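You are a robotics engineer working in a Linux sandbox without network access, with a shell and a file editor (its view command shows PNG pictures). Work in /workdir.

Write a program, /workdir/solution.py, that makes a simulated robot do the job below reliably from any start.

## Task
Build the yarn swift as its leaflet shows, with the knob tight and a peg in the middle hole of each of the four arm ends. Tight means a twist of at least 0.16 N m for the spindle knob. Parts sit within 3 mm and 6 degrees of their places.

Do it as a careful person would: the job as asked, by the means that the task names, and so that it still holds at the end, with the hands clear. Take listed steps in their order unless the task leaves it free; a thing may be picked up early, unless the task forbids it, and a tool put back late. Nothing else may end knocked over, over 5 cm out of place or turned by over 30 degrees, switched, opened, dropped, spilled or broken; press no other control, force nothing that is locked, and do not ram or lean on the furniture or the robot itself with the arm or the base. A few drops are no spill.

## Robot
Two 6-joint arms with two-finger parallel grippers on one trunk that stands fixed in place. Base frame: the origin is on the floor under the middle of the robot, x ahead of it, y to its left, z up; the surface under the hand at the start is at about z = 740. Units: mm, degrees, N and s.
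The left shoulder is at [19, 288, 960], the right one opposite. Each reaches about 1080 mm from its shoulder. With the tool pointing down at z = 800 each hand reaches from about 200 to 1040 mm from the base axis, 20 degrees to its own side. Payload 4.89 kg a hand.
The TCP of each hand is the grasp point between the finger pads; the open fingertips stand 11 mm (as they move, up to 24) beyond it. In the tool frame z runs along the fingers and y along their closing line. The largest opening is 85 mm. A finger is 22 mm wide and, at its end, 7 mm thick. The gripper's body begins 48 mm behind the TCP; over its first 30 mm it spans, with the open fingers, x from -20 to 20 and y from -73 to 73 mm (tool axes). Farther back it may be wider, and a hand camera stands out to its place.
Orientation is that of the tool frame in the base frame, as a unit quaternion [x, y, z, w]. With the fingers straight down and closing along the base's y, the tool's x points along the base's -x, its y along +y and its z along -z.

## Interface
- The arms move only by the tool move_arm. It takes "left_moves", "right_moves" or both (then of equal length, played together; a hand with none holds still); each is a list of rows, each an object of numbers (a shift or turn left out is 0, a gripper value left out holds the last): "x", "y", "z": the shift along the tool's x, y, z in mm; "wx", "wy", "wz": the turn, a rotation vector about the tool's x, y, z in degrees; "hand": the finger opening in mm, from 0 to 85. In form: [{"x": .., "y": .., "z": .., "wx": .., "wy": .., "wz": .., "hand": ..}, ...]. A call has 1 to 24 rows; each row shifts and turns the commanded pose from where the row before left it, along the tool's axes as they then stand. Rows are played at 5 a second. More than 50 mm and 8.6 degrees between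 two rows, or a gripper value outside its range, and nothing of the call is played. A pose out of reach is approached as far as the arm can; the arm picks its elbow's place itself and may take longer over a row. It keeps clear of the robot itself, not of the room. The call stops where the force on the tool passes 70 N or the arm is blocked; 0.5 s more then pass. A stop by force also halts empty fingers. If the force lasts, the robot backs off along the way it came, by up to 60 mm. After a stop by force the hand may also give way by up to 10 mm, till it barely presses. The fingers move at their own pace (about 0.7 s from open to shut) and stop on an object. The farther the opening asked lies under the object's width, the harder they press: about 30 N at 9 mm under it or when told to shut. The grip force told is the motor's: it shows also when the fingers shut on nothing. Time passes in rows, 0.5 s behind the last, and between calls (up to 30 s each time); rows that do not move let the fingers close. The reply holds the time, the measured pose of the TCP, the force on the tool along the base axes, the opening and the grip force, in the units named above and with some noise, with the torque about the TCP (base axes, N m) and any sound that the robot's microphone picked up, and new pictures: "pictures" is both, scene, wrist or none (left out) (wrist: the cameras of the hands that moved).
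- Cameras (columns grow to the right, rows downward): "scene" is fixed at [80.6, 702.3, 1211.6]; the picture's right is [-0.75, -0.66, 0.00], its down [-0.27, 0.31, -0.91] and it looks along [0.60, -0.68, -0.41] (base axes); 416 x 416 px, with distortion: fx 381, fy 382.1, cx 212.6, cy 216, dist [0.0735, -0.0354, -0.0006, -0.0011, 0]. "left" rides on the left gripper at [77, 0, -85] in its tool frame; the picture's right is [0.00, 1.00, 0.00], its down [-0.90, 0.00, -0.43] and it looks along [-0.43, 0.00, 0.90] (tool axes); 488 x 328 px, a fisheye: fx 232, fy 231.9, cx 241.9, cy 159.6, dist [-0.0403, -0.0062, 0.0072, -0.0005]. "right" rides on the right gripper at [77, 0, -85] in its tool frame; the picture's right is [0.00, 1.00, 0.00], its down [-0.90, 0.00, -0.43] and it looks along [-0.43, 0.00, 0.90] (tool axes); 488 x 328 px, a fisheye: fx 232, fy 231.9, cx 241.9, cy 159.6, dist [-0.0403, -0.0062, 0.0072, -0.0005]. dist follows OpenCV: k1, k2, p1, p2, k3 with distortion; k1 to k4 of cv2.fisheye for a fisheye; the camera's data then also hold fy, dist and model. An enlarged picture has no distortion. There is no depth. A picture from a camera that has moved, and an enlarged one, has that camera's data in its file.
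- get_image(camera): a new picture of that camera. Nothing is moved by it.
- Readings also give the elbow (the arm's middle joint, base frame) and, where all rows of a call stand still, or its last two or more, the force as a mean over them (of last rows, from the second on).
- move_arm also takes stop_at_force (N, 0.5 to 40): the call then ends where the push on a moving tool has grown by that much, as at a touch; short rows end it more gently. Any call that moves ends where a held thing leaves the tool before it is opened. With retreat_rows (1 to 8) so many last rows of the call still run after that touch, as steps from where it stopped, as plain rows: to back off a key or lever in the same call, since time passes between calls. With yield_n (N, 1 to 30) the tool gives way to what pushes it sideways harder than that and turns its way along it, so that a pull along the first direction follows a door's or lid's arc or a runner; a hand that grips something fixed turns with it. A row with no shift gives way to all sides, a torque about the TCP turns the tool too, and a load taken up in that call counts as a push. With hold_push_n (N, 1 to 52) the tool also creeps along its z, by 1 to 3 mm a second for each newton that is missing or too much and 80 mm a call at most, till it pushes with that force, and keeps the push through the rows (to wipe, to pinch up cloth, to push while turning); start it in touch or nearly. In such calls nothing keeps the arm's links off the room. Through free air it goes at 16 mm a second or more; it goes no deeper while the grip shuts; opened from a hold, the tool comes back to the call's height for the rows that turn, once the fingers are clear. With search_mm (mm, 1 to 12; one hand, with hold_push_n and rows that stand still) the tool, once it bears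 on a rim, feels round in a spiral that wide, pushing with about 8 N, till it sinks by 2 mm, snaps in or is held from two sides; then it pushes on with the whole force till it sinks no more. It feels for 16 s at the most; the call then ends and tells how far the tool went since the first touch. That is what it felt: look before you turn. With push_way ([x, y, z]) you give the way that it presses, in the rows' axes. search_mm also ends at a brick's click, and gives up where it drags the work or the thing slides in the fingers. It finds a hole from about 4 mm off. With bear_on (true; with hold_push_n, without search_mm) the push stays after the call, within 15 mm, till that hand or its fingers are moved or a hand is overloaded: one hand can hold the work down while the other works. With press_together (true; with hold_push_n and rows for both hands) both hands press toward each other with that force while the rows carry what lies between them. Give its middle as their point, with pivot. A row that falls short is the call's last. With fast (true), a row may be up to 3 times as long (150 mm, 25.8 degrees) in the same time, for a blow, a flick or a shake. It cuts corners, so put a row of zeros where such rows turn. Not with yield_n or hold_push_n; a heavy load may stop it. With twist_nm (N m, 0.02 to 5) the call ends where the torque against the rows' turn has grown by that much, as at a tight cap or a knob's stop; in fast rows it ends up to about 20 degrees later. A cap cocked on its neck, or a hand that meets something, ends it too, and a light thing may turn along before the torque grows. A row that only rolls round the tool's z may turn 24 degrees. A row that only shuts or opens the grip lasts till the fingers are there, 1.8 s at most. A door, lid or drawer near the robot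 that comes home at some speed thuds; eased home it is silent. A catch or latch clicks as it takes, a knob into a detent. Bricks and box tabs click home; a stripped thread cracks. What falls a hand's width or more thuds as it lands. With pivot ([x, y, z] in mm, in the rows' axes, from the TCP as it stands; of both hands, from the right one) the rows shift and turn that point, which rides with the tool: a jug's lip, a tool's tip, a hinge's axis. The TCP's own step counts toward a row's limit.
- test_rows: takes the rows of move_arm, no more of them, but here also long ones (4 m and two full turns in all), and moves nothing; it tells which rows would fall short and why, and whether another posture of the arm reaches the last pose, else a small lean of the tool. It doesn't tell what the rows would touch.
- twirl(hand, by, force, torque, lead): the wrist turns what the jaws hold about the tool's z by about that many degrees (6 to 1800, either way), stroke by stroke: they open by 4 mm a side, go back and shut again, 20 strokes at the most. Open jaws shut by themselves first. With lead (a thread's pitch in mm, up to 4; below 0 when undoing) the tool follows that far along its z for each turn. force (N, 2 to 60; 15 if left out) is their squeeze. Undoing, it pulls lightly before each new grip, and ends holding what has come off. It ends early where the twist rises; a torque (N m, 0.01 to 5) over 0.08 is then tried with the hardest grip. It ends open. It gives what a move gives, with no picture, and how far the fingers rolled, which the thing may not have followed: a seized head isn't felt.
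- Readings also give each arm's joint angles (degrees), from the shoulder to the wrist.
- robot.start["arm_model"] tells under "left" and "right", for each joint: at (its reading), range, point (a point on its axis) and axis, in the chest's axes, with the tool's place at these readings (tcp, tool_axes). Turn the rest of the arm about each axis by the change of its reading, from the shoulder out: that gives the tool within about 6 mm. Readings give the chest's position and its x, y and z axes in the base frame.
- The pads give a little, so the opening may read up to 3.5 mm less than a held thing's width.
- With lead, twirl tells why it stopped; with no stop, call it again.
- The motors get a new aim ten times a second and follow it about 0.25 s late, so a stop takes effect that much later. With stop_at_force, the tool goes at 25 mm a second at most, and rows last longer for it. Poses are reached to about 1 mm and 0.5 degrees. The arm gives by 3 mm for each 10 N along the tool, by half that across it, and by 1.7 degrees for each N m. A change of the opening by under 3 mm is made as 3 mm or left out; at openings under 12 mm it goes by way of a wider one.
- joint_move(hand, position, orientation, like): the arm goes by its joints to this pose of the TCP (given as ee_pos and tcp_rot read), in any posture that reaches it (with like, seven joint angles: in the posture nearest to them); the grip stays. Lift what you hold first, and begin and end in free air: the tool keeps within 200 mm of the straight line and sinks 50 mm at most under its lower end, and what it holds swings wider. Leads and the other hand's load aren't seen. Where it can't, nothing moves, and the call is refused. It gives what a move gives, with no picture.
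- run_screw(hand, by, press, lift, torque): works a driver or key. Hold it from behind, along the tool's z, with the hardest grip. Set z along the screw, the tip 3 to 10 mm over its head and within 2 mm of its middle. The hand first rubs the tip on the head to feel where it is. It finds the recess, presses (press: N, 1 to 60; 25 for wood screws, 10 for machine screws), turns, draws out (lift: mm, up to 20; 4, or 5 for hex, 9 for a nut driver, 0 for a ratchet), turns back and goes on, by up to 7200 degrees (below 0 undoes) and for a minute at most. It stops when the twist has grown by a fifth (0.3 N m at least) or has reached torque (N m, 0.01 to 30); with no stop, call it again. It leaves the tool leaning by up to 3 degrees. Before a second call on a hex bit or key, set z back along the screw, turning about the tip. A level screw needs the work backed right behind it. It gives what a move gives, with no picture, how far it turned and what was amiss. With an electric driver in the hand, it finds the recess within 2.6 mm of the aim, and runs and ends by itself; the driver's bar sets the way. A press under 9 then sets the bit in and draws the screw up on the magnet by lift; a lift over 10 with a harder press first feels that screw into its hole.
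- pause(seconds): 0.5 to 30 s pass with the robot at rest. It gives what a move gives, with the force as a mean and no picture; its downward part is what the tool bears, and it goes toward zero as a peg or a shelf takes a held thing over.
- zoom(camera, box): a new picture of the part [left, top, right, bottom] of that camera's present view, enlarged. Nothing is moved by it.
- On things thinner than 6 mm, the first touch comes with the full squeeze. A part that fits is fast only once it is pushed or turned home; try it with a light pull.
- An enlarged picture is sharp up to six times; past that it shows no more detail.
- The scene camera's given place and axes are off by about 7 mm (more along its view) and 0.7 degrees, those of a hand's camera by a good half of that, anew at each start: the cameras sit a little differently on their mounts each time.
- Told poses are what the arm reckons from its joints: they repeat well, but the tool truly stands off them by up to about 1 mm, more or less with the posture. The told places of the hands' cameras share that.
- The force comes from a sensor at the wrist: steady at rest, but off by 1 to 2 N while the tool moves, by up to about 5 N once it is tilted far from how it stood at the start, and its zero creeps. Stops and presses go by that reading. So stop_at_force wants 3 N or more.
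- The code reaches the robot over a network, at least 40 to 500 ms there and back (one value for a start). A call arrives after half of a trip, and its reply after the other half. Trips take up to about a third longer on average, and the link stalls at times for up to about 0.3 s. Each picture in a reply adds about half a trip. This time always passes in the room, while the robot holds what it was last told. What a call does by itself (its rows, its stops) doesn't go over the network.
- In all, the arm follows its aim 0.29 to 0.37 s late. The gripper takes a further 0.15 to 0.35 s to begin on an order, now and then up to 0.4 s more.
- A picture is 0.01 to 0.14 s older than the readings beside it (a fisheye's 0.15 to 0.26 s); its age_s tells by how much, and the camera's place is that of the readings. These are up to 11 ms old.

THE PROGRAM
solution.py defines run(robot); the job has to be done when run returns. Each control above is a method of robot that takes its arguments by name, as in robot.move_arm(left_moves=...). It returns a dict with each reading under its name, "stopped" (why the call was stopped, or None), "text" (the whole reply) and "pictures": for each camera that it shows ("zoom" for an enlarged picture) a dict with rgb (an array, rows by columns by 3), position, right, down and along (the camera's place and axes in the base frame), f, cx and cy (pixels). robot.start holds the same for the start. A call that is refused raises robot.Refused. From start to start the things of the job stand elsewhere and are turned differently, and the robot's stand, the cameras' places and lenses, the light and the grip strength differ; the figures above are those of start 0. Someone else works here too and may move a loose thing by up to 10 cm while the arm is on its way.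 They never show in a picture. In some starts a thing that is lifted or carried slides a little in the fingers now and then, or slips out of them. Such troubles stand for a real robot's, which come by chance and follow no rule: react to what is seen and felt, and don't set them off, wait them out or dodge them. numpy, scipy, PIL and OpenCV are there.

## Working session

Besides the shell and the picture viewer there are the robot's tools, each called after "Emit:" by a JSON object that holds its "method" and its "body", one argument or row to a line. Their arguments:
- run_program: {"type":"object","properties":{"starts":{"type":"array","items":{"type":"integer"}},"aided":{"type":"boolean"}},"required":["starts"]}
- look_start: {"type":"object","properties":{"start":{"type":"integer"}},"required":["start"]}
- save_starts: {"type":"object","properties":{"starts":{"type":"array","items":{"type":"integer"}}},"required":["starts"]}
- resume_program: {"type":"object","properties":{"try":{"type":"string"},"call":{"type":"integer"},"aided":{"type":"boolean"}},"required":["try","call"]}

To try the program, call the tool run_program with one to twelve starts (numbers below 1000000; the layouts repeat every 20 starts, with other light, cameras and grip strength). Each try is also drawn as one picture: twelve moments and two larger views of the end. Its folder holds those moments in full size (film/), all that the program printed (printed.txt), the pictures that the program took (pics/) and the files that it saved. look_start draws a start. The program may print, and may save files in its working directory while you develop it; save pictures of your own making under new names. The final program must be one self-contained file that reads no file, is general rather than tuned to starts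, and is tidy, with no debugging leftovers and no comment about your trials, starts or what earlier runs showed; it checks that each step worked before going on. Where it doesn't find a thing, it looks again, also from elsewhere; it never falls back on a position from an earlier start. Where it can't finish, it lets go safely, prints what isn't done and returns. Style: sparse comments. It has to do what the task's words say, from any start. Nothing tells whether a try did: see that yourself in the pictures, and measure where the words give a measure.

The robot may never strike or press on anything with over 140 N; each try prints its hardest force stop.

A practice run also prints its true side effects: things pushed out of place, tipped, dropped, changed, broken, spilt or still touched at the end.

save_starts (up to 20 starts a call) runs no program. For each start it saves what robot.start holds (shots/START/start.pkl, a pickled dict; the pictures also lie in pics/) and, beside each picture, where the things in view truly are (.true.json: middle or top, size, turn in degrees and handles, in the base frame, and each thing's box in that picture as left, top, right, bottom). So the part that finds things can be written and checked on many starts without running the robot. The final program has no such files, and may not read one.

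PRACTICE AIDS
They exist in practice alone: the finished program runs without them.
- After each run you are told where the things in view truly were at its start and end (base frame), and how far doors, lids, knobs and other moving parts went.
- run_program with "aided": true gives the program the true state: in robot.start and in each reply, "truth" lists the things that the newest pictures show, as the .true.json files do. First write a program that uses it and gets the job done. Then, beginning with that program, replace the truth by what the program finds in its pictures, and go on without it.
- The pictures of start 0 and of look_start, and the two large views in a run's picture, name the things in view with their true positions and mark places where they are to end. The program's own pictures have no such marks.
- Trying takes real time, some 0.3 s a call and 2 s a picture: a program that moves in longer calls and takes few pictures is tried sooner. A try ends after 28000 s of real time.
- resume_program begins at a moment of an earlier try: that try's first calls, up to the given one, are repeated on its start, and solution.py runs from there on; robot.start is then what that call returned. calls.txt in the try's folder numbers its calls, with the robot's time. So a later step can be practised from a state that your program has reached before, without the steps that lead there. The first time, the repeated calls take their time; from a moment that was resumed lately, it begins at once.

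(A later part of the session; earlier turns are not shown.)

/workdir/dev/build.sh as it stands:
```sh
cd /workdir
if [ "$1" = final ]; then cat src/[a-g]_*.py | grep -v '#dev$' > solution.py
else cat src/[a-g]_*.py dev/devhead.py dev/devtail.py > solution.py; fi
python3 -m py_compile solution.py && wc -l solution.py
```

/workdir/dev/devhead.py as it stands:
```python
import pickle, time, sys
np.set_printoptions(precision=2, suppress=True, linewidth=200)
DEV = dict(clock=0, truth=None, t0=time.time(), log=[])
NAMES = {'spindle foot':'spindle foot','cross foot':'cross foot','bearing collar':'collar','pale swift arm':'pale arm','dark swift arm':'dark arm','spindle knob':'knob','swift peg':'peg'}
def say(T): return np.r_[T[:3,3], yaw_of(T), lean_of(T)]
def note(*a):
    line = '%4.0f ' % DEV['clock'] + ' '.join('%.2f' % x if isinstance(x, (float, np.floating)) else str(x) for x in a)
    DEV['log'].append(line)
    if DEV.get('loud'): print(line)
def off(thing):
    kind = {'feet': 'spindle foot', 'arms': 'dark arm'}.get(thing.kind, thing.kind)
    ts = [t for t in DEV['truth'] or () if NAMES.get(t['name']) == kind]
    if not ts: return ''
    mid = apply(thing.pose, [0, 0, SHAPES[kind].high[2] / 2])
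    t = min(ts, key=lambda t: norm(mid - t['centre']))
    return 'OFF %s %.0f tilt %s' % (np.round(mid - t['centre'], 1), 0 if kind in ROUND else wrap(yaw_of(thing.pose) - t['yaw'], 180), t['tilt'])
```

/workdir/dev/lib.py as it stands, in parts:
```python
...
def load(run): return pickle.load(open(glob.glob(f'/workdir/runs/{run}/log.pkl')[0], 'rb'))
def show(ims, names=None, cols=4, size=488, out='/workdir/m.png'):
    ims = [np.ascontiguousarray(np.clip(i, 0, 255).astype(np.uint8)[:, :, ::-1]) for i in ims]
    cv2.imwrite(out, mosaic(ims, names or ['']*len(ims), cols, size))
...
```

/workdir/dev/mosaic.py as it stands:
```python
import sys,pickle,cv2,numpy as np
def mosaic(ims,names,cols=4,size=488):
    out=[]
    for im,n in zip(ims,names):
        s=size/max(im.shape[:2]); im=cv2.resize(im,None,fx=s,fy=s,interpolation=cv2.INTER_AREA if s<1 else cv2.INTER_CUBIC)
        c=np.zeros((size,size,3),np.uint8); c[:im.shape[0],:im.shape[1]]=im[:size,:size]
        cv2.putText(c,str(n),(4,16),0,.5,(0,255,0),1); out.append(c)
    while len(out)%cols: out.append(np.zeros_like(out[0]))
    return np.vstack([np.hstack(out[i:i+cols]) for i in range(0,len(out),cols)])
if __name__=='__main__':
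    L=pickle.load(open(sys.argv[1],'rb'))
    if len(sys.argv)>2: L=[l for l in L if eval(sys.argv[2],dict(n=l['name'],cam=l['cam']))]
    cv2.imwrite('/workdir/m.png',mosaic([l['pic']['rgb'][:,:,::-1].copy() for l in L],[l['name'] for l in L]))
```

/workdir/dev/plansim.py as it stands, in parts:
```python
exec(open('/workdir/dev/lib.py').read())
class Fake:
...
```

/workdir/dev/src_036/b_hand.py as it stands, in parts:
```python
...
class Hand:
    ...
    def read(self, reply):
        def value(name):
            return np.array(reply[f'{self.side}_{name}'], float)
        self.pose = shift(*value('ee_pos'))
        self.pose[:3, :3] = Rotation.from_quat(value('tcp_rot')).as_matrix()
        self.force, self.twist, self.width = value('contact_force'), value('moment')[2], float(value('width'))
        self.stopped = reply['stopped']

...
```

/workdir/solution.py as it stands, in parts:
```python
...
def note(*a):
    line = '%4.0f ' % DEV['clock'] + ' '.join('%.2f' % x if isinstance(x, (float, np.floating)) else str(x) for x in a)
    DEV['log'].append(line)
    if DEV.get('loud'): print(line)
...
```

Emit:
{"method": "resume_program", "body": {
  "try": "036_start45",
  "call": 513,
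  "aided": true
}}

```text
start 45: the program ran to its end; ended at 914 s after 152 calls; force stops 0; side effects: none; picture: runs/039_start45/film.png
truly, at the start (base frame, mm): spindle foot middle [670.0, 237.0, 790.0], turned 5.0 degrees; cross foot middle [645.0, 415.0, 760.0], turned -90.0 degrees; bearing collar middle [583.0, 481.0, 766.0], turned 72.0 degrees; pale swift arm middle [475.0, 350.0, 759.0], turned -90.0 degrees; dark swift arm middle [536.0, -35.0, 759.0], turned -90.0 degrees; swift peg middle [630.0, -115.0, 810.0], turned -90.0 degrees; swift peg middle [630.0, -175.0, 810.0], turned -90.0 degrees; swift peg middle [690.0, -115.0, 810.0], turned -90.0 degrees; swift peg middle [690.0, -175.0, 810.0], turned -90.0 degrees; spindle knob middle [590.0, -33.0, 764.0], turned -35.0 degrees; swift board middle [610.0, 160.0, 753.0], turned -90.0 degrees; yellow baby jumper middle [922.0, -109.0, 769.0], its own corners (two of the hem, then the upper outer ends) [[881.0, -38.0, 746.0], [988.0, -219.0, 749.0], [973.0, -79.0, 748.0], [965.0, -81.0, 745.0]], the middle of its top edge [959.0, -52.0, 759.0], 21% lying open; finishing basket middle [925.0, -125.0, 780.0], turned -90.0 degrees; swift leaflet middle [925.0, 265.0, 873.0], turned -92.0 degrees
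truly, at the end (base frame, mm): spindle foot middle [604.0, 209.0, 790.0], turned 29.0 degrees; cross foot middle [605.0, 209.0, 760.0], turned -61.0 degrees; bearing collar middle [604.0, 209.0, 784.0], turned 52.0 degrees; pale swift arm middle [604.0, 210.0, 807.0], turned -151.0 degrees; dark swift arm middle [604.0, 209.0, 807.0], turned -61.0 degrees; swift peg middle [479.0, 139.0, 859.0], turned -106.0 degrees; swift peg middle [731.0, 281.0, 859.0], turned -112.0 degrees; swift peg middle [677.0, 83.0, 858.0], turned -91.0 degrees; swift peg middle [534.0, 335.0, 859.0], turned -16.0 degrees; spindle knob middle [604.0, 209.0, 830.0], turned -19.0 degrees
[]
clock 914 real 326
```

```bash
cd /workdir && cut -c1-160 runs/039_start45/notes.txt | grep -v "lands\|arrive" | sed -n '9,22p;38,70p'
```

```text
 686 sees peg 0.14
 686 sees peg 0.46
 686 sees peg 0.35
 686 awry peg [ 628.49 -138.39  783.27 -104.2   101.96] 0.92 OFF [ 1.  -0.6 -0.6] 0 tilt 103
 686 spot peg right [ 628.49 -138.39  783.27 -104.2   101.96] 0.92 OFF [ 1.  -0.6 -0.6] 0 tilt 103
 686 -- set_pegs  call 20
 686 -- pick peg call 20
 698 see peg [-1.28 -0.65 -0.    0.    0.  ] 0.93 OFF [-0.4  0.2  0.5] 0 tilt 0
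 701 see peg [-0.01 -0.41 -0.    0.    0.  ] 0.93 OFF [-0.7  0.   0.5] 0 tilt 0
 706 gripped peg left 14.80 [-0.3 -0.5  0.8]
 707 -- set_peg  call 29
 711 see dark arm [-1.26 -0.56 -0.    0.12  0.9 ] 0.93 OFF [-0.2 -0.4 -0. ] 0 tilt 0
 711 load peg [-0.09 -0.7  -0.1  -0.    0.09] 0.85 OFF [-0.4 -0.4  0.2] 0 tilt 0
 718 peg touch [  0.07  -0.18 -15.35] 16.20 [-0.8 -0.3  2.3] True
 773 peg level [-2.1  3.3 -0.2]
 776 sees peg 0.95
 776 DRAG [30.39 50.66  0.  ]
 787 see arms [ 0.57 -0.4  -0.18  0.47  0.33] 0.92 OFF [-1.   0.4 -0.2] -1 tilt 0
 787 see feet [ 0.16 -0.17 -0.5   0.27  0.  ] 0.76 OFF [-0.3 -0.6 -0.5] -1 tilt 0
 793 gripped knob left 31.20 [-0.3 -0.7  0.9]
 799 see arms [ 0.96 -2.33 -0.38  0.46  0.23] 0.90 OFF [-0.4  0.  -0.4] -0 tilt 0
 799 see feet [ 0.09  0.02 -0.11 -0.03  0.  ] 0.74 OFF [-0.5 -0.  -0.1] -1 tilt 0
 799 -- pick peg call 84
 806 see peg [-0.33 -0.33  0.56  0.09  0.59] 1.00 OFF [ 0.9 -0.  -0. ] 0 tilt 103
 809 see peg [-0.49  0.33 -0.5   0.01  0.28] 0.98 OFF [ 0.5 -0.4  0.3] 0 tilt 103
 813 gripped peg right 14.80 [ 0.5 -1.6  0.3]
 819 load peg [ 1.41 -0.01  0.53  0.    1.15] 0.84 OFF [ 0.4  0.1 -0.5] 0 tilt 2
 821 -- lower  call 96
 823 lower peg 13.80 [-0.4 -0.4  1.3] True
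 831    TEXT stopped in row 2 (right hand): it sank and bears again, or is held from two sides; the commanded pose is now the measured one
 831 felt -0.10 [-0.8 -0.4  1.3]
 832 lower peg -0.14 [-0.4 -0.7  0.9] True
 832 put peg [ 2.16  0.29 -0.14  0.32  0.51] [-0.4 -0.7  0.9]
 835 see peg [-0.91  0.12  0.   -0.    0.  ] 0.75 OFF [ 1.3  0.7 -0.5] 0 tilt 0
 835 -- pick peg call 102
 844 see peg [-1.85 -1.02 -0.   -0.    0.  ] 0.95 OFF [-0.7  0.2 -0.5] 0 tilt 0
 847 see peg [ 0.19 -0.11 -0.   -0.    0.  ] 0.98 OFF [-0.6  0.1 -0.5] 0 tilt 0
 851 gripped peg left 14.40 [-0.6 -0.3  0.9]
 852 -- set_peg  call 111
 863 see pale arm [-0.38  0.09 -0.01  5.91  1.07] 0.96 OFF [-0.9 -0.  -0. ] -0 tilt 0
 863 load peg [-0.16  0.09 -0.59 -0.    0.25] 0.88 OFF [-0.5 -0.1 -0.7] 0 tilt 0
 869 peg touch [  0.46   0.35 -11.7 ] 11.88 [ 0.3 -0.4  1. ] True
 875 load peg [-0.27 -0.01  2.89 -0.    0.4 ] 0.59 OFF [-0.9  0.2 -1.7] 0 tilt 7
 875 load again [0.68 0.55 6.31 0.16 5.21] 0.59 OFF [-4.5 -1.6  1.9] 0 tilt 7
 875 peg push 18 14.95 [ -0.19   0.67 -28.77] [ 1.4 -0.1  5.7] True
 878 peg level [3.4 2.2 0.1]
 882 sees peg 0.91
```

```bash
cd /workdir && rm -rf dev/src_040 && cp -r src dev/src_040 && sh dev/build.sh final && python3 dev/undef.py; grep -c "note(\|truth\|#dev" solution.py
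```

```text
1594 solution.py
undefined set()
attrs set()
unused {'_', 'run'}
0
```

Emit:
{"method": "run_program", "body": {
  "starts": [100,101,102,103,104,105,106,107,108,109]
}}

```text
start 100: the program ran to its end; ended at 814 s after 492 calls; force stops 0; side effects: none; picture: runs/040_start100/film.png
truly, at the start (base frame, mm): spindle foot middle [786.0, 3.0, 790.0], turned 80.0 degrees; cross foot middle [677.0, 274.0, 760.0], turned 92.0 degrees; bearing collar middle [597.0, 314.0, 766.0], turned 39.0 degrees; pale swift arm middle [526.0, 248.0, 759.0], turned -89.0 degrees; dark swift arm middle [595.0, -135.0, 759.0], turned -89.0 degrees; swift peg middle [691.0, -213.0, 810.0], turned -89.0 degrees; swift peg middle [692.0, -273.0, 810.0], turned -89.0 degrees; swift peg middle [751.0, -212.0, 810.0], turned -89.0 degrees; swift peg middle [752.0, -272.0, 810.0], turned -89.0 degrees; spindle knob middle [667.0, -95.0, 764.0], turned -16.0 degrees; swift board middle [665.0, 61.0, 753.0], turned -89.0 degrees; yellow baby jumper middle [972.0, -209.0, 769.0], its own corners (two of the hem, then the upper outer ends) [[931.0, -138.0, 746.0], [1038.0, -319.0, 749.0], [1023.0, -179.0, 748.0], [1015.0, -181.0, 745.0]], the middle of its top edge [1009.0, -152.0, 759.0], 21% lying open; finishing basket middle [975.0, -225.0, 780.0], turned -90.0 degrees
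truly, at the end (base frame, mm): spindle foot middle [647.0, 56.0, 790.0], turned 124.0 degrees; cross foot middle [647.0, 55.0, 760.0], turned 34.0 degrees; bearing collar middle [647.0, 56.0, 784.0], turned 18.0 degrees; pale swift arm middle [647.0, 56.0, 807.0], turned 124.0 degrees; dark swift arm middle [647.0, 56.0, 807.0], turned -145.0 degrees; swift peg middle [765.0, 138.0, 859.0], turned 79.0 degrees; swift peg middle [565.0, 175.0, 859.0], turned 81.0 degrees; swift peg middle [528.0, -25.0, 859.0], turned -71.0 degrees; swift peg middle [728.0, -63.0, 859.0], turned 170.0 degrees; spindle knob middle [647.0, 56.0, 830.0], turned -4.0 degrees
The swift is built.

start 101: the program ran to its end; ended at 854 s after 475 calls; force stops 0; side effects: none; picture: runs/040_start101/film.png
truly, at the start (base frame, mm): spindle foot middle [887.0, -127.0, 790.0], turned 89.0 degrees; cross foot middle [851.0, 211.0, 760.0], turned -86.0 degrees; bearing collar middle [732.0, 283.0, 766.0], turned -125.0 degrees; pale swift arm middle [625.0, 200.0, 759.0], turned -90.0 degrees; dark swift arm middle [683.0, -185.0, 759.0], turned -90.0 degrees; swift peg middle [776.0, -266.0, 810.0], turned -90.0 degrees; swift peg middle [776.0, -326.0, 810.0], turned -90.0 degrees; swift peg middle [836.0, -267.0, 810.0], turned -90.0 degrees; swift peg middle [836.0, -327.0, 810.0], turned -90.0 degrees; spindle knob middle [748.0, -137.0, 764.0], turned 74.0 degrees; swift board middle [759.0, 9.0, 753.0], turned -90.0 degrees
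truly, at the end (base frame, mm): spindle foot middle [726.0, 55.0, 790.0], turned 136.0 degrees; cross foot middle [726.0, 55.0, 760.0], turned -134.0 degrees; bearing collar middle [726.0, 55.0, 784.0], turned -97.0 degrees; pale swift arm middle [726.0, 55.0, 807.0], turned 135.0 degrees; dark swift arm middle [726.0, 55.0, 807.0], turned 45.0 degrees; swift peg middle [827.0, 157.0, 859.0], turned 90.0 degrees; swift peg middle [829.0, -47.0, 859.0], turned 90.0 degrees; swift peg middle [625.0, -47.0, 858.0], turned -59.0 degrees; swift peg middle [622.0, 157.0, 859.0], turned 90.0 degrees; spindle knob middle [726.0, 55.0, 830.0], turned 102.0 degrees
The swift is built.

start 102: the program ran to its end; ended at 870 s after 461 calls; force stops 0; side effects: none; picture: runs/040_start102/film.png
truly, at the start (base frame, mm): spindle foot middle [802.0, -34.0, 790.0], turned 86.0 degrees; cross foot middle [655.0, 480.0, 760.0], turned -118.0 degrees; bearing collar middle [778.0, 370.0, 766.0], turned -100.0 degrees; pale swift arm middle [521.0, 350.0, 759.0], turned -91.0 degrees; dark swift arm middle [577.0, -36.0, 759.0], turned -91.0 degrees; swift peg middle [670.0, -117.0, 810.0], turned -91.0 degrees; swift peg middle [670.0, -177.0, 810.0], turned -91.0 degrees; swift peg middle [730.0, -118.0, 810.0], turned -91.0 degrees; swift peg middle [729.0, -178.0, 810.0], turned -91.0 degrees; spindle knob middle [632.0, 23.0, 764.0], turned -90.0 degrees; swift board middle [654.0, 158.0, 753.0], turned -91.0 degrees; swift leaflet middle [974.0, 304.0, 873.0], turned -91.0 degrees
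truly, at the end (base frame, mm): spindle foot middle [622.0, 139.0, 790.0], turned 19.0 degrees; cross foot middle [622.0, 139.0, 760.0], turned 109.0 degrees; bearing collar middle [622.0, 138.0, 784.0], turned -125.0 degrees; pale swift arm middle [622.0, 138.0, 807.0], turned -160.0 degrees; dark swift arm middle [622.0, 138.0, 807.0], turned -70.0 degrees; swift peg middle [487.0, 90.0, 859.0], turned -115.0 degrees; swift peg middle [671.0, 2.0, 858.0], turned -25.0 degrees; swift peg middle [757.0, 187.0, 859.0], turned -26.0 degrees; swift peg middle [573.0, 274.0, 858.0], turned -25.0 degrees; spindle knob middle [622.0, 139.0, 830.0], turned -93.0 degrees
The swift is built.

start 103: the program ran to its end; ended at 747 s after 478 calls; force stops 0; side effects: none; picture: runs/040_start103/film.png
truly, at the start (base frame, mm): spindle foot middle [747.0, -21.0, 790.0], turned 65.0 degrees; cross foot middle [747.0, 302.0, 760.0], turned 86.0 degrees; bearing collar middle [609.0, 251.0, 766.0], turned -84.0 degrees; pale swift arm middle [513.0, 192.0, 759.0], turned -90.0 degrees; dark swift arm middle [562.0, -2.0, 759.0], turned -91.0 degrees; swift peg middle [668.0, -273.0, 810.0], turned -90.0 degrees; swift peg middle [668.0, -333.0, 810.0], turned -90.0 degrees; swift peg middle [728.0, -273.0, 810.0], turned -90.0 degrees; swift peg middle [728.0, -333.0, 810.0], turned -90.0 degrees; spindle knob middle [639.0, -147.0, 764.0], turned 119.0 degrees; swift board middle [648.0, 2.0, 753.0], turned -90.0 degrees; yellow baby jumper middle [972.0, -259.0, 769.0], its own corners (two of the hem, then the upper outer ends) [[931.0, -188.0, 746.0], [1038.0, -369.0, 749.0], [1023.0, -229.0, 748.0], [1015.0, -231.0, 745.0]], the middle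 of its top edge [1009.0, -202.0, 759.0], 21% lying open; finishing basket middle [975.0, -275.0, 780.0], turned -90.0 degrees
truly, at the end (base frame, mm): spindle foot middle [628.0, -1.0, 790.0], turned 121.0 degrees; cross foot middle [628.0, 0.0, 760.0], turned 31.0 degrees; bearing collar middle [628.0, -1.0, 784.0], turned -113.0 degrees; pale swift arm middle [628.0, -1.0, 807.0], turned -58.0 degrees; dark swift arm middle [628.0, -1.0, 807.0], turned -148.0 degrees; swift peg middle [507.0, -76.0, 859.0], turned -103.0 degrees; swift peg middle [705.0, -123.0, 859.0], turned -103.0 degrees; swift peg middle [750.0, 76.0, 858.0], turned -59.0 degrees; swift peg middle [552.0, 122.0, 859.0], turned -13.0 degrees; spindle knob middle [628.0, -1.0, 830.0], turned 131.0 degrees
The swift is built.

start 104: the program ran to its end; ended at 378 s after 295 calls; force stops 0; side effects: sw high on the floor; picture: runs/040_start104/film.png
truly, at the start (base frame, mm): spindle foot middle [883.0, 69.0, 790.0], turned -77.0 degrees; cross foot middle [791.0, 358.0, 760.0], turned -93.0 degrees; bearing collar middle [894.0, 313.0, 766.0], turned -43.0 degrees; pale swift arm middle [634.0, 254.0, 759.0], turned -91.0 degrees; dark swift arm middle [691.0, -132.0, 759.0], turned -91.0 degrees; swift peg middle [784.0, -213.0, 810.0], turned -91.0 degrees; swift peg middle [783.0, -273.0, 810.0], turned -91.0 degrees; swift peg middle [844.0, -214.0, 810.0], turned -91.0 degrees; swift peg middle [843.0, -274.0, 810.0], turned -91.0 degrees; spindle knob middle [748.0, -118.0, 764.0], turned 88.0 degrees; swift board middle [767.0, 62.0, 753.0], turned -91.0 degrees
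truly, at the end (base frame, mm): spindle foot middle [813.0, 185.0, 804.0], turned -70.0 degrees; cross foot middle [791.0, 358.0, 760.0], turned -93.0 degrees; bearing collar middle [894.0, 313.0, 766.0], turned -43.0 degrees; pale swift arm middle [634.0, 254.0, 759.0], turned -91.0 degrees; dark swift arm middle [-86.0, -323.0, 8.0], turned 174.0 degrees; swift peg middle [784.0, -213.0, 810.0], turned -91.0 degrees; swift peg middle [783.0, -273.0, 810.0], turned -91.0 degrees; swift peg middle [844.0, -214.0, 810.0], turned -91.0 degrees; swift peg middle [843.0, -274.0, 810.0], turned -91.0 degrees; spindle knob middle [748.0, -119.0, 764.0], turned 88.0 degrees
Mishap: something is in the way of the spindle foot
Mishap: something is in the way of the spindle foot
Mishap: something is in the way of the spindle foot
Mishap: something is in the way of the spindle foot
Mishap: not found: pale arm
Mishap: something is in the way of the spindle foot
Not done: the spindle foot is not fitted; the cross foot is not fitted; the collar is not fitted; the pale arm is not fitted; the dark arm is not fitted; the knob is not fitted; the knob is not tight; 4 of the arm ends have no peg

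start 105: the program ran to its end; ended at 700 s after 485 calls; force stops 0; side effects: none; picture: runs/040_start105/film.png
truly, at the start (base frame, mm): spindle foot middle [670.0, 237.0, 790.0], turned 5.0 degrees; cross foot middle [645.0, 415.0, 760.0], turned -90.0 degrees; bearing collar middle [583.0, 481.0, 766.0], turned 72.0 degrees; pale swift arm middle [475.0, 350.0, 759.0], turned -90.0 degrees; dark swift arm middle [536.0, -35.0, 759.0], turned -90.0 degrees; swift peg middle [630.0, -115.0, 810.0], turned -90.0 degrees; swift peg middle [630.0, -175.0, 810.0], turned -90.0 degrees; swift peg middle [690.0, -115.0, 810.0], turned -90.0 degrees; swift peg middle [690.0, -175.0, 810.0], turned -90.0 degrees; spindle knob middle [590.0, -33.0, 764.0], turned -35.0 degrees; swift board middle [610.0, 160.0, 753.0], turned -90.0 degrees; swift leaflet middle [925.0, 264.0, 873.0], turned -92.0 degrees; yellow baby jumper middle [922.0, -109.0, 769.0], its own corners (two of the hem, then the upper outer ends) [[881.0, -38.0, 746.0], [988.0, -220.0, 749.0], [973.0, -80.0, 748.0], [965.0, -81.0, 745.0]], the middle of its top edge [959.0, -52.0, 759.0], 21% lying open; finishing basket middle [925.0, -125.0, 780.0], turned -90.0 degrees
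truly, at the end (base frame, mm): spindle foot middle [592.0, 129.0, 790.0], turned -56.0 degrees; cross foot middle [592.0, 130.0, 760.0], turned 34.0 degrees; bearing collar middle [592.0, 129.0, 784.0], turned 32.0 degrees; pale swift arm middle [592.0, 129.0, 807.0], turned -55.0 degrees; dark swift arm middle [592.0, 129.0, 807.0], turned -145.0 degrees; swift peg middle [475.0, 46.0, 858.0], turned -99.0 degrees; swift peg middle [711.0, 213.0, 858.0], turned -54.0 degrees; swift peg middle [675.0, 12.0, 859.0], turned -84.0 degrees; swift peg middle [508.0, 247.0, 859.0], turned -11.0 degrees; spindle knob middle [592.0, 129.0, 830.0], turned -24.0 degrees
The swift is built.

start 106: the program ran to its end; ended at 780 s after 500 calls; force stops 0; side effects: none; picture: runs/040_start106/film.png
truly, at the start (base frame, mm): spindle foot middle [721.0, 81.0, 790.0], turned -130.0 degrees; cross foot middle [699.0, 395.0, 760.0], turned -154.0 degrees; bearing collar middle [712.0, 261.0, 766.0], turned -55.0 degrees; pale swift arm middle [525.0, 250.0, 759.0], turned -90.0 degrees; dark swift arm middle [586.0, -135.0, 759.0], turned -90.0 degrees; swift peg middle [680.0, -215.0, 810.0], turned -90.0 degrees; swift peg middle [680.0, -275.0, 810.0], turned -90.0 degrees; swift peg middle [740.0, -215.0, 810.0], turned -90.0 degrees; swift peg middle [740.0, -275.0, 810.0], turned -90.0 degrees; spindle knob middle [636.0, -125.0, 764.0], turned -98.0 degrees; swift board middle [660.0, 60.0, 753.0], turned -90.0 degrees; swift leaflet middle [960.0, 185.0, 873.0], turned -90.0 degrees
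truly, at the end (base frame, mm): spindle foot middle [628.0, 137.0, 790.0], turned -161.0 degrees; cross foot middle [628.0, 137.0, 760.0], turned 109.0 degrees; bearing collar middle [628.0, 137.0, 784.0], turned -59.0 degrees; pale swift arm middle [628.0, 137.0, 807.0], turned 18.0 degrees; dark swift arm middle [628.0, 137.0, 807.0], turned 108.0 degrees; swift peg middle [584.0, 275.0, 858.0], turned 153.0 degrees; swift peg middle [765.0, 181.0, 859.0], turned 153.0 degrees; swift peg middle [493.0, 93.0, 859.0], turned -58.0 degrees; swift peg middle [672.0, 0.0, 858.0], turned 153.0 degrees; spindle knob middle [628.0, 137.0, 830.0], turned -68.0 degrees
The swift is built.

start 107: the program ran to its end; ended at 704 s after 479 calls; force stops 0; side effects: none; picture: runs/040_start107/film.png
truly, at the start (base frame, mm): spindle foot middle [867.0, 166.0, 790.0], turned 94.0 degrees; cross foot middle [770.0, 414.0, 760.0], turned 94.0 degrees; bearing collar middle [708.0, 436.0, 766.0], turned -170.0 degrees; pale swift arm middle [615.0, 295.0, 759.0], turned -88.0 degrees; dark swift arm middle [687.0, -88.0, 759.0], turned -88.0 degrees; swift peg middle [783.0, -165.0, 810.0], turned -88.0 degrees; swift peg middle [785.0, -225.0, 810.0], turned -88.0 degrees; swift peg middle [843.0, -164.0, 810.0], turned -88.0 degrees; swift peg middle [845.0, -224.0, 810.0], turned -88.0 degrees; spindle knob middle [768.0, -67.0, 764.0], turned 115.0 degrees; swift board middle [756.0, 109.0, 753.0], turned -88.0 degrees
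truly, at the end (base frame, mm): spindle foot middle [724.0, 64.0, 790.0], turned 24.0 degrees; cross foot middle [725.0, 65.0, 760.0], turned 114.0 degrees; bearing collar middle [725.0, 65.0, 784.0], turned 155.0 degrees; pale swift arm middle [724.0, 64.0, 807.0], turned 25.0 degrees; dark swift arm middle [725.0, 64.0, 807.0], turned 115.0 degrees; swift peg middle [854.0, 125.0, 859.0], turned 70.0 degrees; swift peg middle [664.0, 195.0, 858.0], turned 55.0 degrees; swift peg middle [594.0, 3.0, 862.0], turned -65.0 degrees; swift peg middle [785.0, -66.0, 859.0], turned 161.0 degrees; spindle knob middle [724.0, 64.0, 830.0], turned 132.0 degrees
The swift is built.

start 108: the program ran to its end; ended at 713 s after 498 calls; force stops 0; side effects: none; picture: runs/040_start108/film.png
truly, at the start (base frame, mm): spindle foot middle [826.0, 63.0, 790.0], turned 122.0 degrees; cross foot middle [823.0, 410.0, 760.0], turned -56.0 degrees; bearing collar middle [686.0, 377.0, 766.0], turned -31.0 degrees; pale swift arm middle [619.0, 295.0, 759.0], turned -89.0 degrees; dark swift arm middle [688.0, -89.0, 759.0], turned -89.0 degrees; swift peg middle [784.0, -166.0, 810.0], turned -89.0 degrees; swift peg middle [786.0, -226.0, 810.0], turned -89.0 degrees; swift peg middle [844.0, -165.0, 810.0], turned -89.0 degrees; swift peg middle [846.0, -225.0, 810.0], turned -89.0 degrees; spindle knob middle [768.0, -92.0, 764.0], turned -89.0 degrees; swift board middle [758.0, 108.0, 753.0], turned -89.0 degrees
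truly, at the end (base frame, mm): spindle foot middle [729.0, 65.0, 790.0], turned 128.0 degrees; cross foot middle [729.0, 65.0, 760.0], turned 38.0 degrees; bearing collar middle [729.0, 65.0, 784.0], turned -71.0 degrees; pale swift arm middle [729.0, 65.0, 807.0], turned 128.0 degrees; dark swift arm middle [729.0, 65.0, 807.0], turned -142.0 degrees; swift peg middle [842.0, 154.0, 858.0], turned 83.0 degrees; swift peg middle [639.0, 178.0, 859.0], turned 69.0 degrees; swift peg middle [617.0, -23.0, 859.0], turned -67.0 degrees; swift peg middle [818.0, -48.0, 859.0], turned 173.0 degrees; spindle knob middle [729.0, 65.0, 830.0], turned -60.0 degrees
Mishap: the spindle foot is not where it should be
The swift is built.

start 109: the program ran to its end; ended at 776 s after 522 calls; force stops 0; side effects: none; picture: runs/040_start109/film.png
truly, at the start (base frame, mm): spindle foot middle [905.0, 171.0, 790.0], turned -83.0 degrees; cross foot middle [794.0, 413.0, 760.0], turned 12.0 degrees; bearing collar middle [798.0, 308.0, 766.0], turned -149.0 degrees; pale swift arm middle [632.0, 303.0, 759.0], turned -90.0 degrees; dark swift arm middle [690.0, -83.0, 759.0], turned -90.0 degrees; swift peg middle [784.0, -163.0, 810.0], turned -90.0 degrees; swift peg middle [783.0, -223.0, 810.0], turned -90.0 degrees; swift peg middle [844.0, -164.0, 810.0], turned -90.0 degrees; swift peg middle [843.0, -224.0, 810.0], turned -90.0 degrees; spindle knob middle [765.0, -56.0, 764.0], turned 142.0 degrees; swift board middle [766.0, 112.0, 753.0], turned -90.0 degrees; swift leaflet middle [1072.0, 205.0, 873.0], turned -90.0 degrees
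truly, at the end (base frame, mm): spindle foot middle [736.0, 72.0, 790.0], turned -52.0 degrees; cross foot middle [736.0, 72.0, 760.0], turned 38.0 degrees; bearing collar middle [736.0, 72.0, 784.0], turned -171.0 degrees; pale swift arm middle [736.0, 71.0, 807.0], turned 128.0 degrees; dark swift arm middle [736.0, 72.0, 807.0], turned -142.0 degrees; swift peg middle [849.0, 161.0, 858.0], turned 84.0 degrees; swift peg middle [646.0, 184.0, 859.0], turned 69.0 degrees; swift peg middle [623.0, -18.0, 858.0], turned -65.0 degrees; swift peg middle [825.0, -42.0, 859.0], turned 173.0 degrees; spindle knob middle [736.0, 72.0, 830.0], turned 173.0 degrees
Mishap: the cross foot slipped out of the fingers
The swift is built.
```

View /workdir/runs/040_start104/film.png

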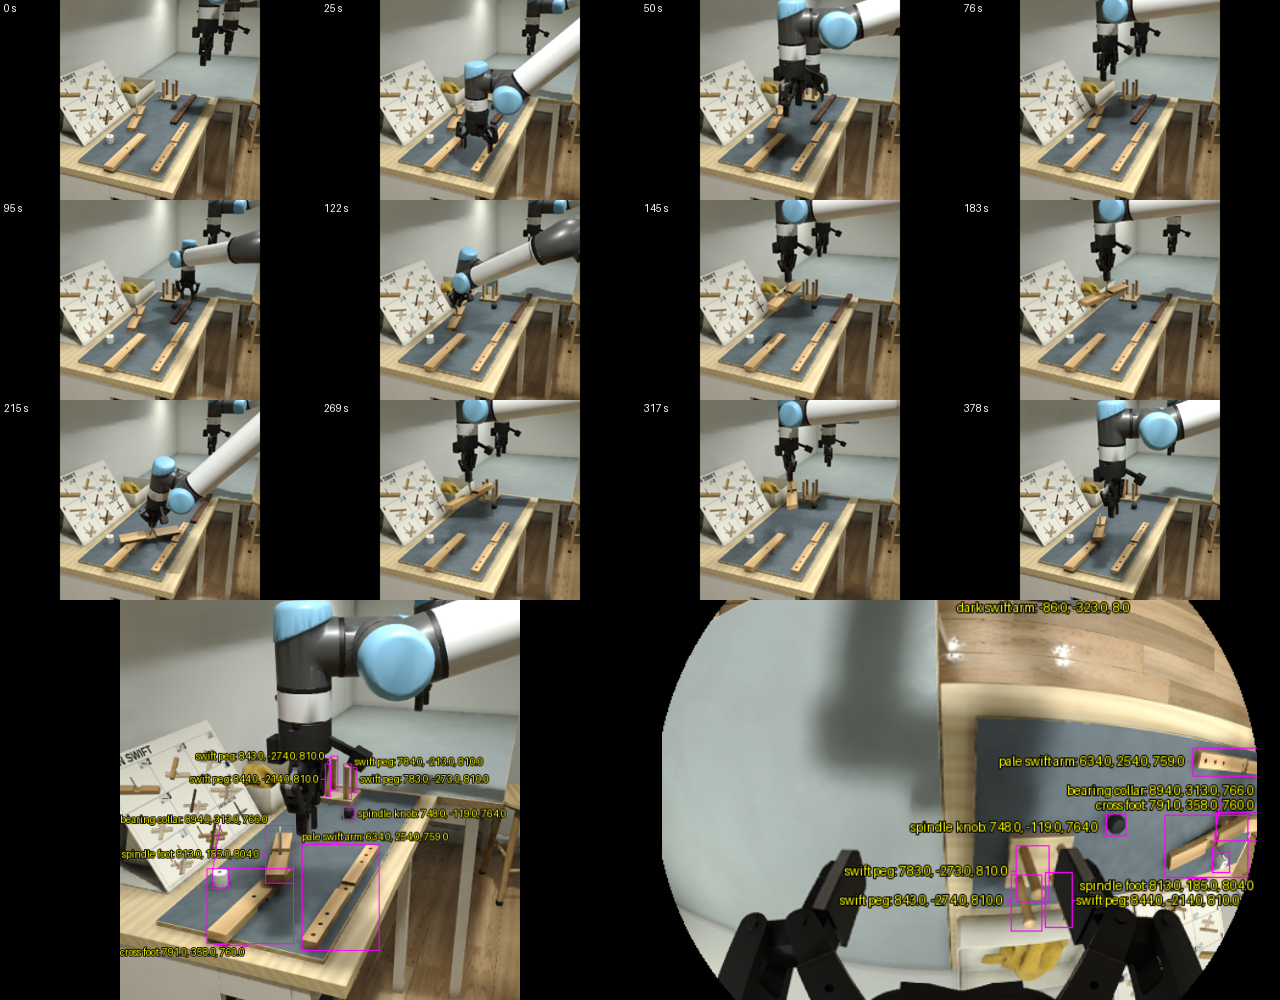

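```bash
cd /workdir && ls runs/040_start104 && ls runs/040_start104/pics | wc -l && head -75 runs/040_start104/calls.txt | cut -c1-130
```

```text
calls.txt
film
film.png
pics
printed.txt
solution.py
430
1 2.3 s move_arm
2 4.9 s move_arm
3 5.2 s get_image
4 5.6 s get_image
5 6.5 s zoom
6 7.5 s zoom
7 10.3 s move_arm
8 14.0 s move_arm
9 14.3 s zoom
10 18.2 s move_arm
11 18.5 s zoom
12 22.5 s move_arm
13 22.8 s zoom
14 24.9 s move_arm
15 25.3 s zoom
16 29.1 s move_arm
17 29.4 s zoom
18 33.3 s move_arm
19 33.6 s zoom
20 38.2 s move_arm
21 41.9 s move_arm
22 42.3 s zoom
23 46.2 s move_arm
24 46.5 s zoom
25 50.5 s move_arm
26 50.8 s zoom
27 52.8 s move_arm
28 53.1 s zoom
29 56.9 s move_arm
30 57.2 s zoom
31 61.1 s move_arm
32 61.5 s zoom
33 64.9 s move_arm
34 68.6 s move_arm
35 69.0 s get_image
36 69.4 s get_image
37 70.3 s zoom
38 71.2 s zoom
39 71.8 s zoom
40 72.7 s zoom
41 73.3 s zoom
42 74.3 s zoom
43 75.3 s zoom
44 76.4 s zoom
45 77.6 s zoom
46 78.1 s zoom
47 78.6 s zoom
48 79.2 s zoom
49 79.7 s zoom
50 83.7 s move_arm
51 86.1 s move_arm
52 89.9 s move_arm
53 90.2 s zoom
54 90.8 s zoom
55 94.1 s move_arm
56 94.4 s zoom
57 95.1 s zoom
58 98.0 s move_arm
59 99.6 s move_arm
60 101.1 s move_arm
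61 103.4 s move_arm
62 103.7 s zoom
63 104.1 s zoom
64 106.2 s move_arm
65 108.5 s move_arm
66 110.0 s move_arm
67 111.9 s move_arm
68 112.3 s zoom
69 112.7 s zoom
70 114.7 s move_arm
71 117.8 s move_arm
72 118.3 s zoom
73 118.8 s zoom
74 122.2 s move_arm
75 122.5 s zoom
```

```bash
cd /workdir && sed -n 76,200p runs/040_start104/calls.txt | grep -v zoom | tr '\n' ';' | sed 's/ s move_arm//g; s/ s get_image/g/g'; echo; ls runs/040_start104/pics | grep png | sed -n '52,75p' | tr '\n' ' '; ls runs/040_start104/film; cat runs/040_start104/pics/$(ls runs/040_start104/pics | grep json | sed -n 60p)
```

```text
77 125.9;78 127.4;79 129.1;80 131.7;83 134.1;84 136.6;85 140.4;86 142.9;87 143.2g;88 143.7g;109 164.6;110 166.5;111 166.8g;112 167.3g;115 172.0;116 175.2;119 177.5;120 180.0;121 183.0;122 185.6;123 186.1g;124 186.6g;146 208.7;147 212.1;150 214.7;151 217.0;152 219.8;153 222.3;154 222.6g;155 223.2g;176 244.1;177 246.1;178 246.4g;179 246.9g;187 255.2;188 258.4;191 260.8;192 263.1;193 266.1;194 268.8;195 269.1g;196 269.6g;
111_zoom.png 112_zoom.png 113_zoom.png 114_zoom.png 115_zoom.png 116_zoom.png 117_zoom.png 118_zoom.png 119_zoom.png 120_zoom.png 122_zoom.png 123_zoom.png 124_zoom.png 125_zoom.png 126_zoom.png 127_zoom.png 128_zoom.png 129_zoom.png 131_zoom.png 134_left.png 135_right.png 136_zoom.png 137_zoom.png 141_zoom.png 00_0s.png
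01_25s.png
02_50s.png
03_76s.png
04_95s.png
05_122s.png
06_145s.png
07_183s.png
08_215s.png
09_269s.png
10_317s.png
11_378s.png
{"position": [652.7, 274.6, 1133.0], "right": [0.0266, 0.9996, -0.0108], "down": [0.9029, -0.0194, 0.4294], "along": [0.4289, -0.0211, -0.903], "f": 1704.3, "cx": 150.9, "cy": 42.0, "age_s": 0.209}
```

```bash
cd /workdir && cp solution.py dev/final_040.py && sh dev/build.sh
```

```text
1691 solution.py
```

Emit:
{"method": "run_program", "body": {
  "starts": [104,107],
  "aided": true
}}

```text
start 104: the program ran to its end; ended at 866 s after 522 calls; force stops 0; side effects: none; picture: runs/041_start104/film.png
truly, at the start (base frame, mm): spindle foot middle [883.0, 69.0, 790.0], turned -77.0 degrees; cross foot middle [791.0, 358.0, 760.0], turned -93.0 degrees; bearing collar middle [894.0, 313.0, 766.0], turned -43.0 degrees; pale swift arm middle [634.0, 254.0, 759.0], turned -91.0 degrees; dark swift arm middle [691.0, -132.0, 759.0], turned -91.0 degrees; swift peg middle [784.0, -213.0, 810.0], turned -91.0 degrees; swift peg middle [783.0, -273.0, 810.0], turned -91.0 degrees; swift peg middle [844.0, -214.0, 810.0], turned -91.0 degrees; swift peg middle [843.0, -274.0, 810.0], turned -91.0 degrees; spindle knob middle [748.0, -118.0, 764.0], turned 88.0 degrees; swift board middle [767.0, 62.0, 753.0], turned -91.0 degrees
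truly, at the end (base frame, mm): spindle foot middle [742.0, 21.0, 790.0], turned -57.0 degrees; cross foot middle [742.0, 21.0, 760.0], turned -147.0 degrees; bearing collar middle [742.0, 21.0, 784.0], turned -62.0 degrees; pale swift arm middle [742.0, 21.0, 807.0], turned 123.0 degrees; dark swift arm middle [742.0, 21.0, 807.0], turned -147.0 degrees; swift peg middle [864.0, 100.0, 858.0], turned 78.0 degrees; swift peg middle [664.0, 142.0, 859.0], turned 63.0 degrees; swift peg middle [622.0, -57.0, 859.0], turned -73.0 degrees; swift peg middle [820.0, -101.0, 859.0], turned 77.0 degrees; spindle knob middle [742.0, 21.0, 830.0], turned 102.0 degrees
Mishap: the dark arm slipped out of the fingers
The swift is built.
clock 866 real 1129

start 107: the program ran to its end; ended at 718 s after 475 calls; force stops 0; side effects: none; picture: runs/041_start107/film.png
truly, at the start (base frame, mm): spindle foot middle [867.0, 166.0, 790.0], turned 94.0 degrees; cross foot middle [770.0, 414.0, 760.0], turned 94.0 degrees; bearing collar middle [708.0, 436.0, 766.0], turned -170.0 degrees; pale swift arm middle [615.0, 295.0, 759.0], turned -88.0 degrees; dark swift arm middle [687.0, -88.0, 759.0], turned -88.0 degrees; swift peg middle [783.0, -165.0, 810.0], turned -88.0 degrees; swift peg middle [785.0, -225.0, 810.0], turned -88.0 degrees; swift peg middle [843.0, -164.0, 810.0], turned -88.0 degrees; swift peg middle [845.0, -224.0, 810.0], turned -88.0 degrees; spindle knob middle [768.0, -67.0, 764.0], turned 115.0 degrees; swift board middle [756.0, 109.0, 753.0], turned -88.0 degrees
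truly, at the end (base frame, mm): spindle foot middle [726.0, 67.0, 790.0], turned 21.0 degrees; cross foot middle [726.0, 68.0, 760.0], turned 111.0 degrees; bearing collar middle [727.0, 68.0, 784.0], turned -179.0 degrees; pale swift arm middle [727.0, 68.0, 807.0], turned 21.0 degrees; dark swift arm middle [727.0, 68.0, 807.0], turned 111.0 degrees; swift peg middle [860.0, 118.0, 859.0], turned 65.0 degrees; swift peg middle [675.0, 202.0, 859.0], turned 51.0 degrees; swift peg middle [592.0, 18.0, 860.0], turned -70.0 degrees; swift peg middle [776.0, -67.0, 859.0], turned 156.0 degrees; spindle knob middle [726.0, 67.0, 830.0], turned 124.0 degrees
The swift is built.
clock 718 real 1050
```

```bash
cd /workdir; ls runs/040_start104/pics | grep png | sort -n | tr '\n' ' ' | sed 's/_zoom.png//g; s/.png//g' | cut -c1-900; echo; cat > /tmp/w1.py <<'E'
exec(open('/workdir/dev/lib.py').read())
import os, json
d = '/workdir/runs/040_start104/pics/'
fs = sorted([f for f in os.listdir(d) if f.endswith('png')], key=lambda f: int(f.split('_')[0]))
want = [int(a) for a in sys.argv[1:]]
sel = [f for f in fs if int(f.split('_')[0]) in want]
show([cv2.imread(d + f)[:, :, ::-1] for f in sel], sel, 4, 370)
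for f in sel: print(f, json.load(open(d + f.replace('png', 'json')))['position'])
E
python3 /tmp/w1.py 72 73 75 76 81 82 117 118 148 149 189 190
```

```text
000_left 000_right 000_scene 003_left 005_right 006 007 011 014 016 019 021 024 028 030 033 035 038 040 044_left 045_right 046 048 049 050 051 052 053 054 056 057 058 059 060 066 067 069 070 077 078 084 085 089 090 093 094 100 101 107_left 108_right 109 111 112 113 114 115 116 117 118 119 120 122 123 124 125 126 127 128 129 131 134_left 135_right 136 137 141 142 148_left 149_right 150 151 152 153 154 155 156 157 158 160 161 162 163 164 165 166 167 169 170 171 172 175 176 182_left 183_right 184 185 186 187 189 190 191 192 193 194 195 196 197 198 199 200 202 203 204 205 208_left 209_right 210 211 212 213 214 215 216 220 221 227_left 228_right 229 230 231 232 233 234 235 236 237 238 239 240 241 242 243 244 246 247 248 249 250 251 252 255_left 256_right 257 258 259 260 261 262 264 265 268_left 269_right 270 271 272 273 274 275 279_left 280_right 281 282 283 284 285 286 289_left 290_right 291

117_zoom.png [642.7, -147.8, 1135.8]
118_zoom.png [652.7, 274.6, 1133.0]
148_left.png [659.9, 272.7, 1135.7]
149_right.png [645.0, -148.9, 1136.8]
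189_zoom.png [651.7, 270.4, 1134.5]
190_zoom.png [651.7, 270.4, 1134.5]
```

View /workdir/m.png

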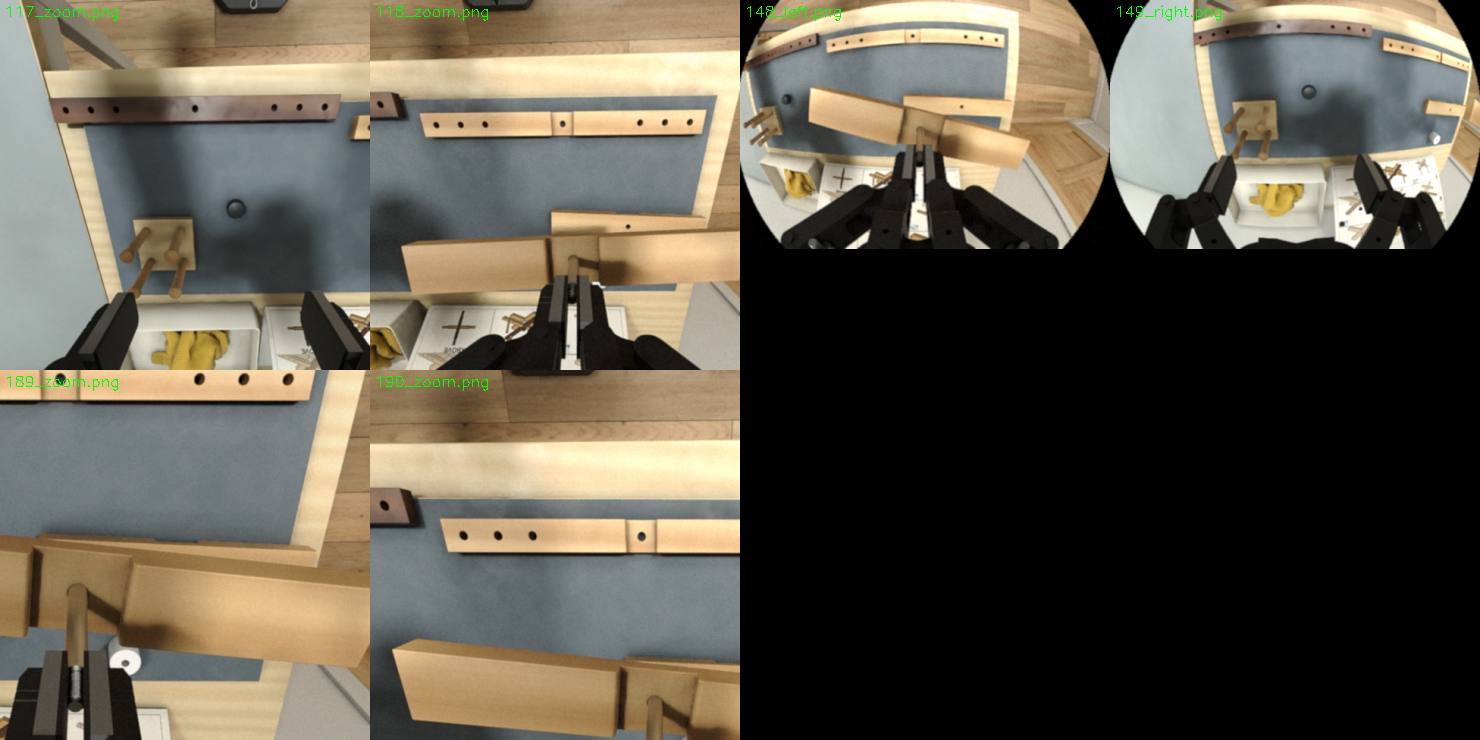

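```bash
cd /workdir && python3 /tmp/w1.py 93 94 100 101 141 142 175 176 182 183 208 209 | cut -c1-60; cp m.png /tmp/m1.png; python3 - <<'E'
import cv2, numpy as np
a = cv2.imread('/tmp/m1.png'); b = [cv2.resize(cv2.imread(f'/workdir/runs/040_start104/film/{n}.png'), (370, 370)) for n in ('05_122s', '07_183s', '08_215s', '09_269s')]
cv2.imwrite('/workdir/m.png', np.vstack([a, np.hstack(b)]))
E
```

```text
093_zoom.png [791.3, 124.6, 884.9]
094_zoom.png [791.3, 124.6, 885.0]
100_zoom.png [656.1, 49.8, 885.9]
101_zoom.png [656.1, 49.8, 885.9]
141_zoom.png [747.1, 81.5, 898.9]
142_zoom.png [747.1, 81.5, 898.9]
175_zoom.png [640.2, 349.7, 904.1]
176_zoom.png [640.2, 349.7, 904.1]
182_left.png [651.8, 270.5, 1134.5]
183_right.png [643.9, -148.2, 1137.1]
208_left.png [730.9, 229.5, 1094.7]
209_right.png [727.3, -109.4, 1096.5]
```

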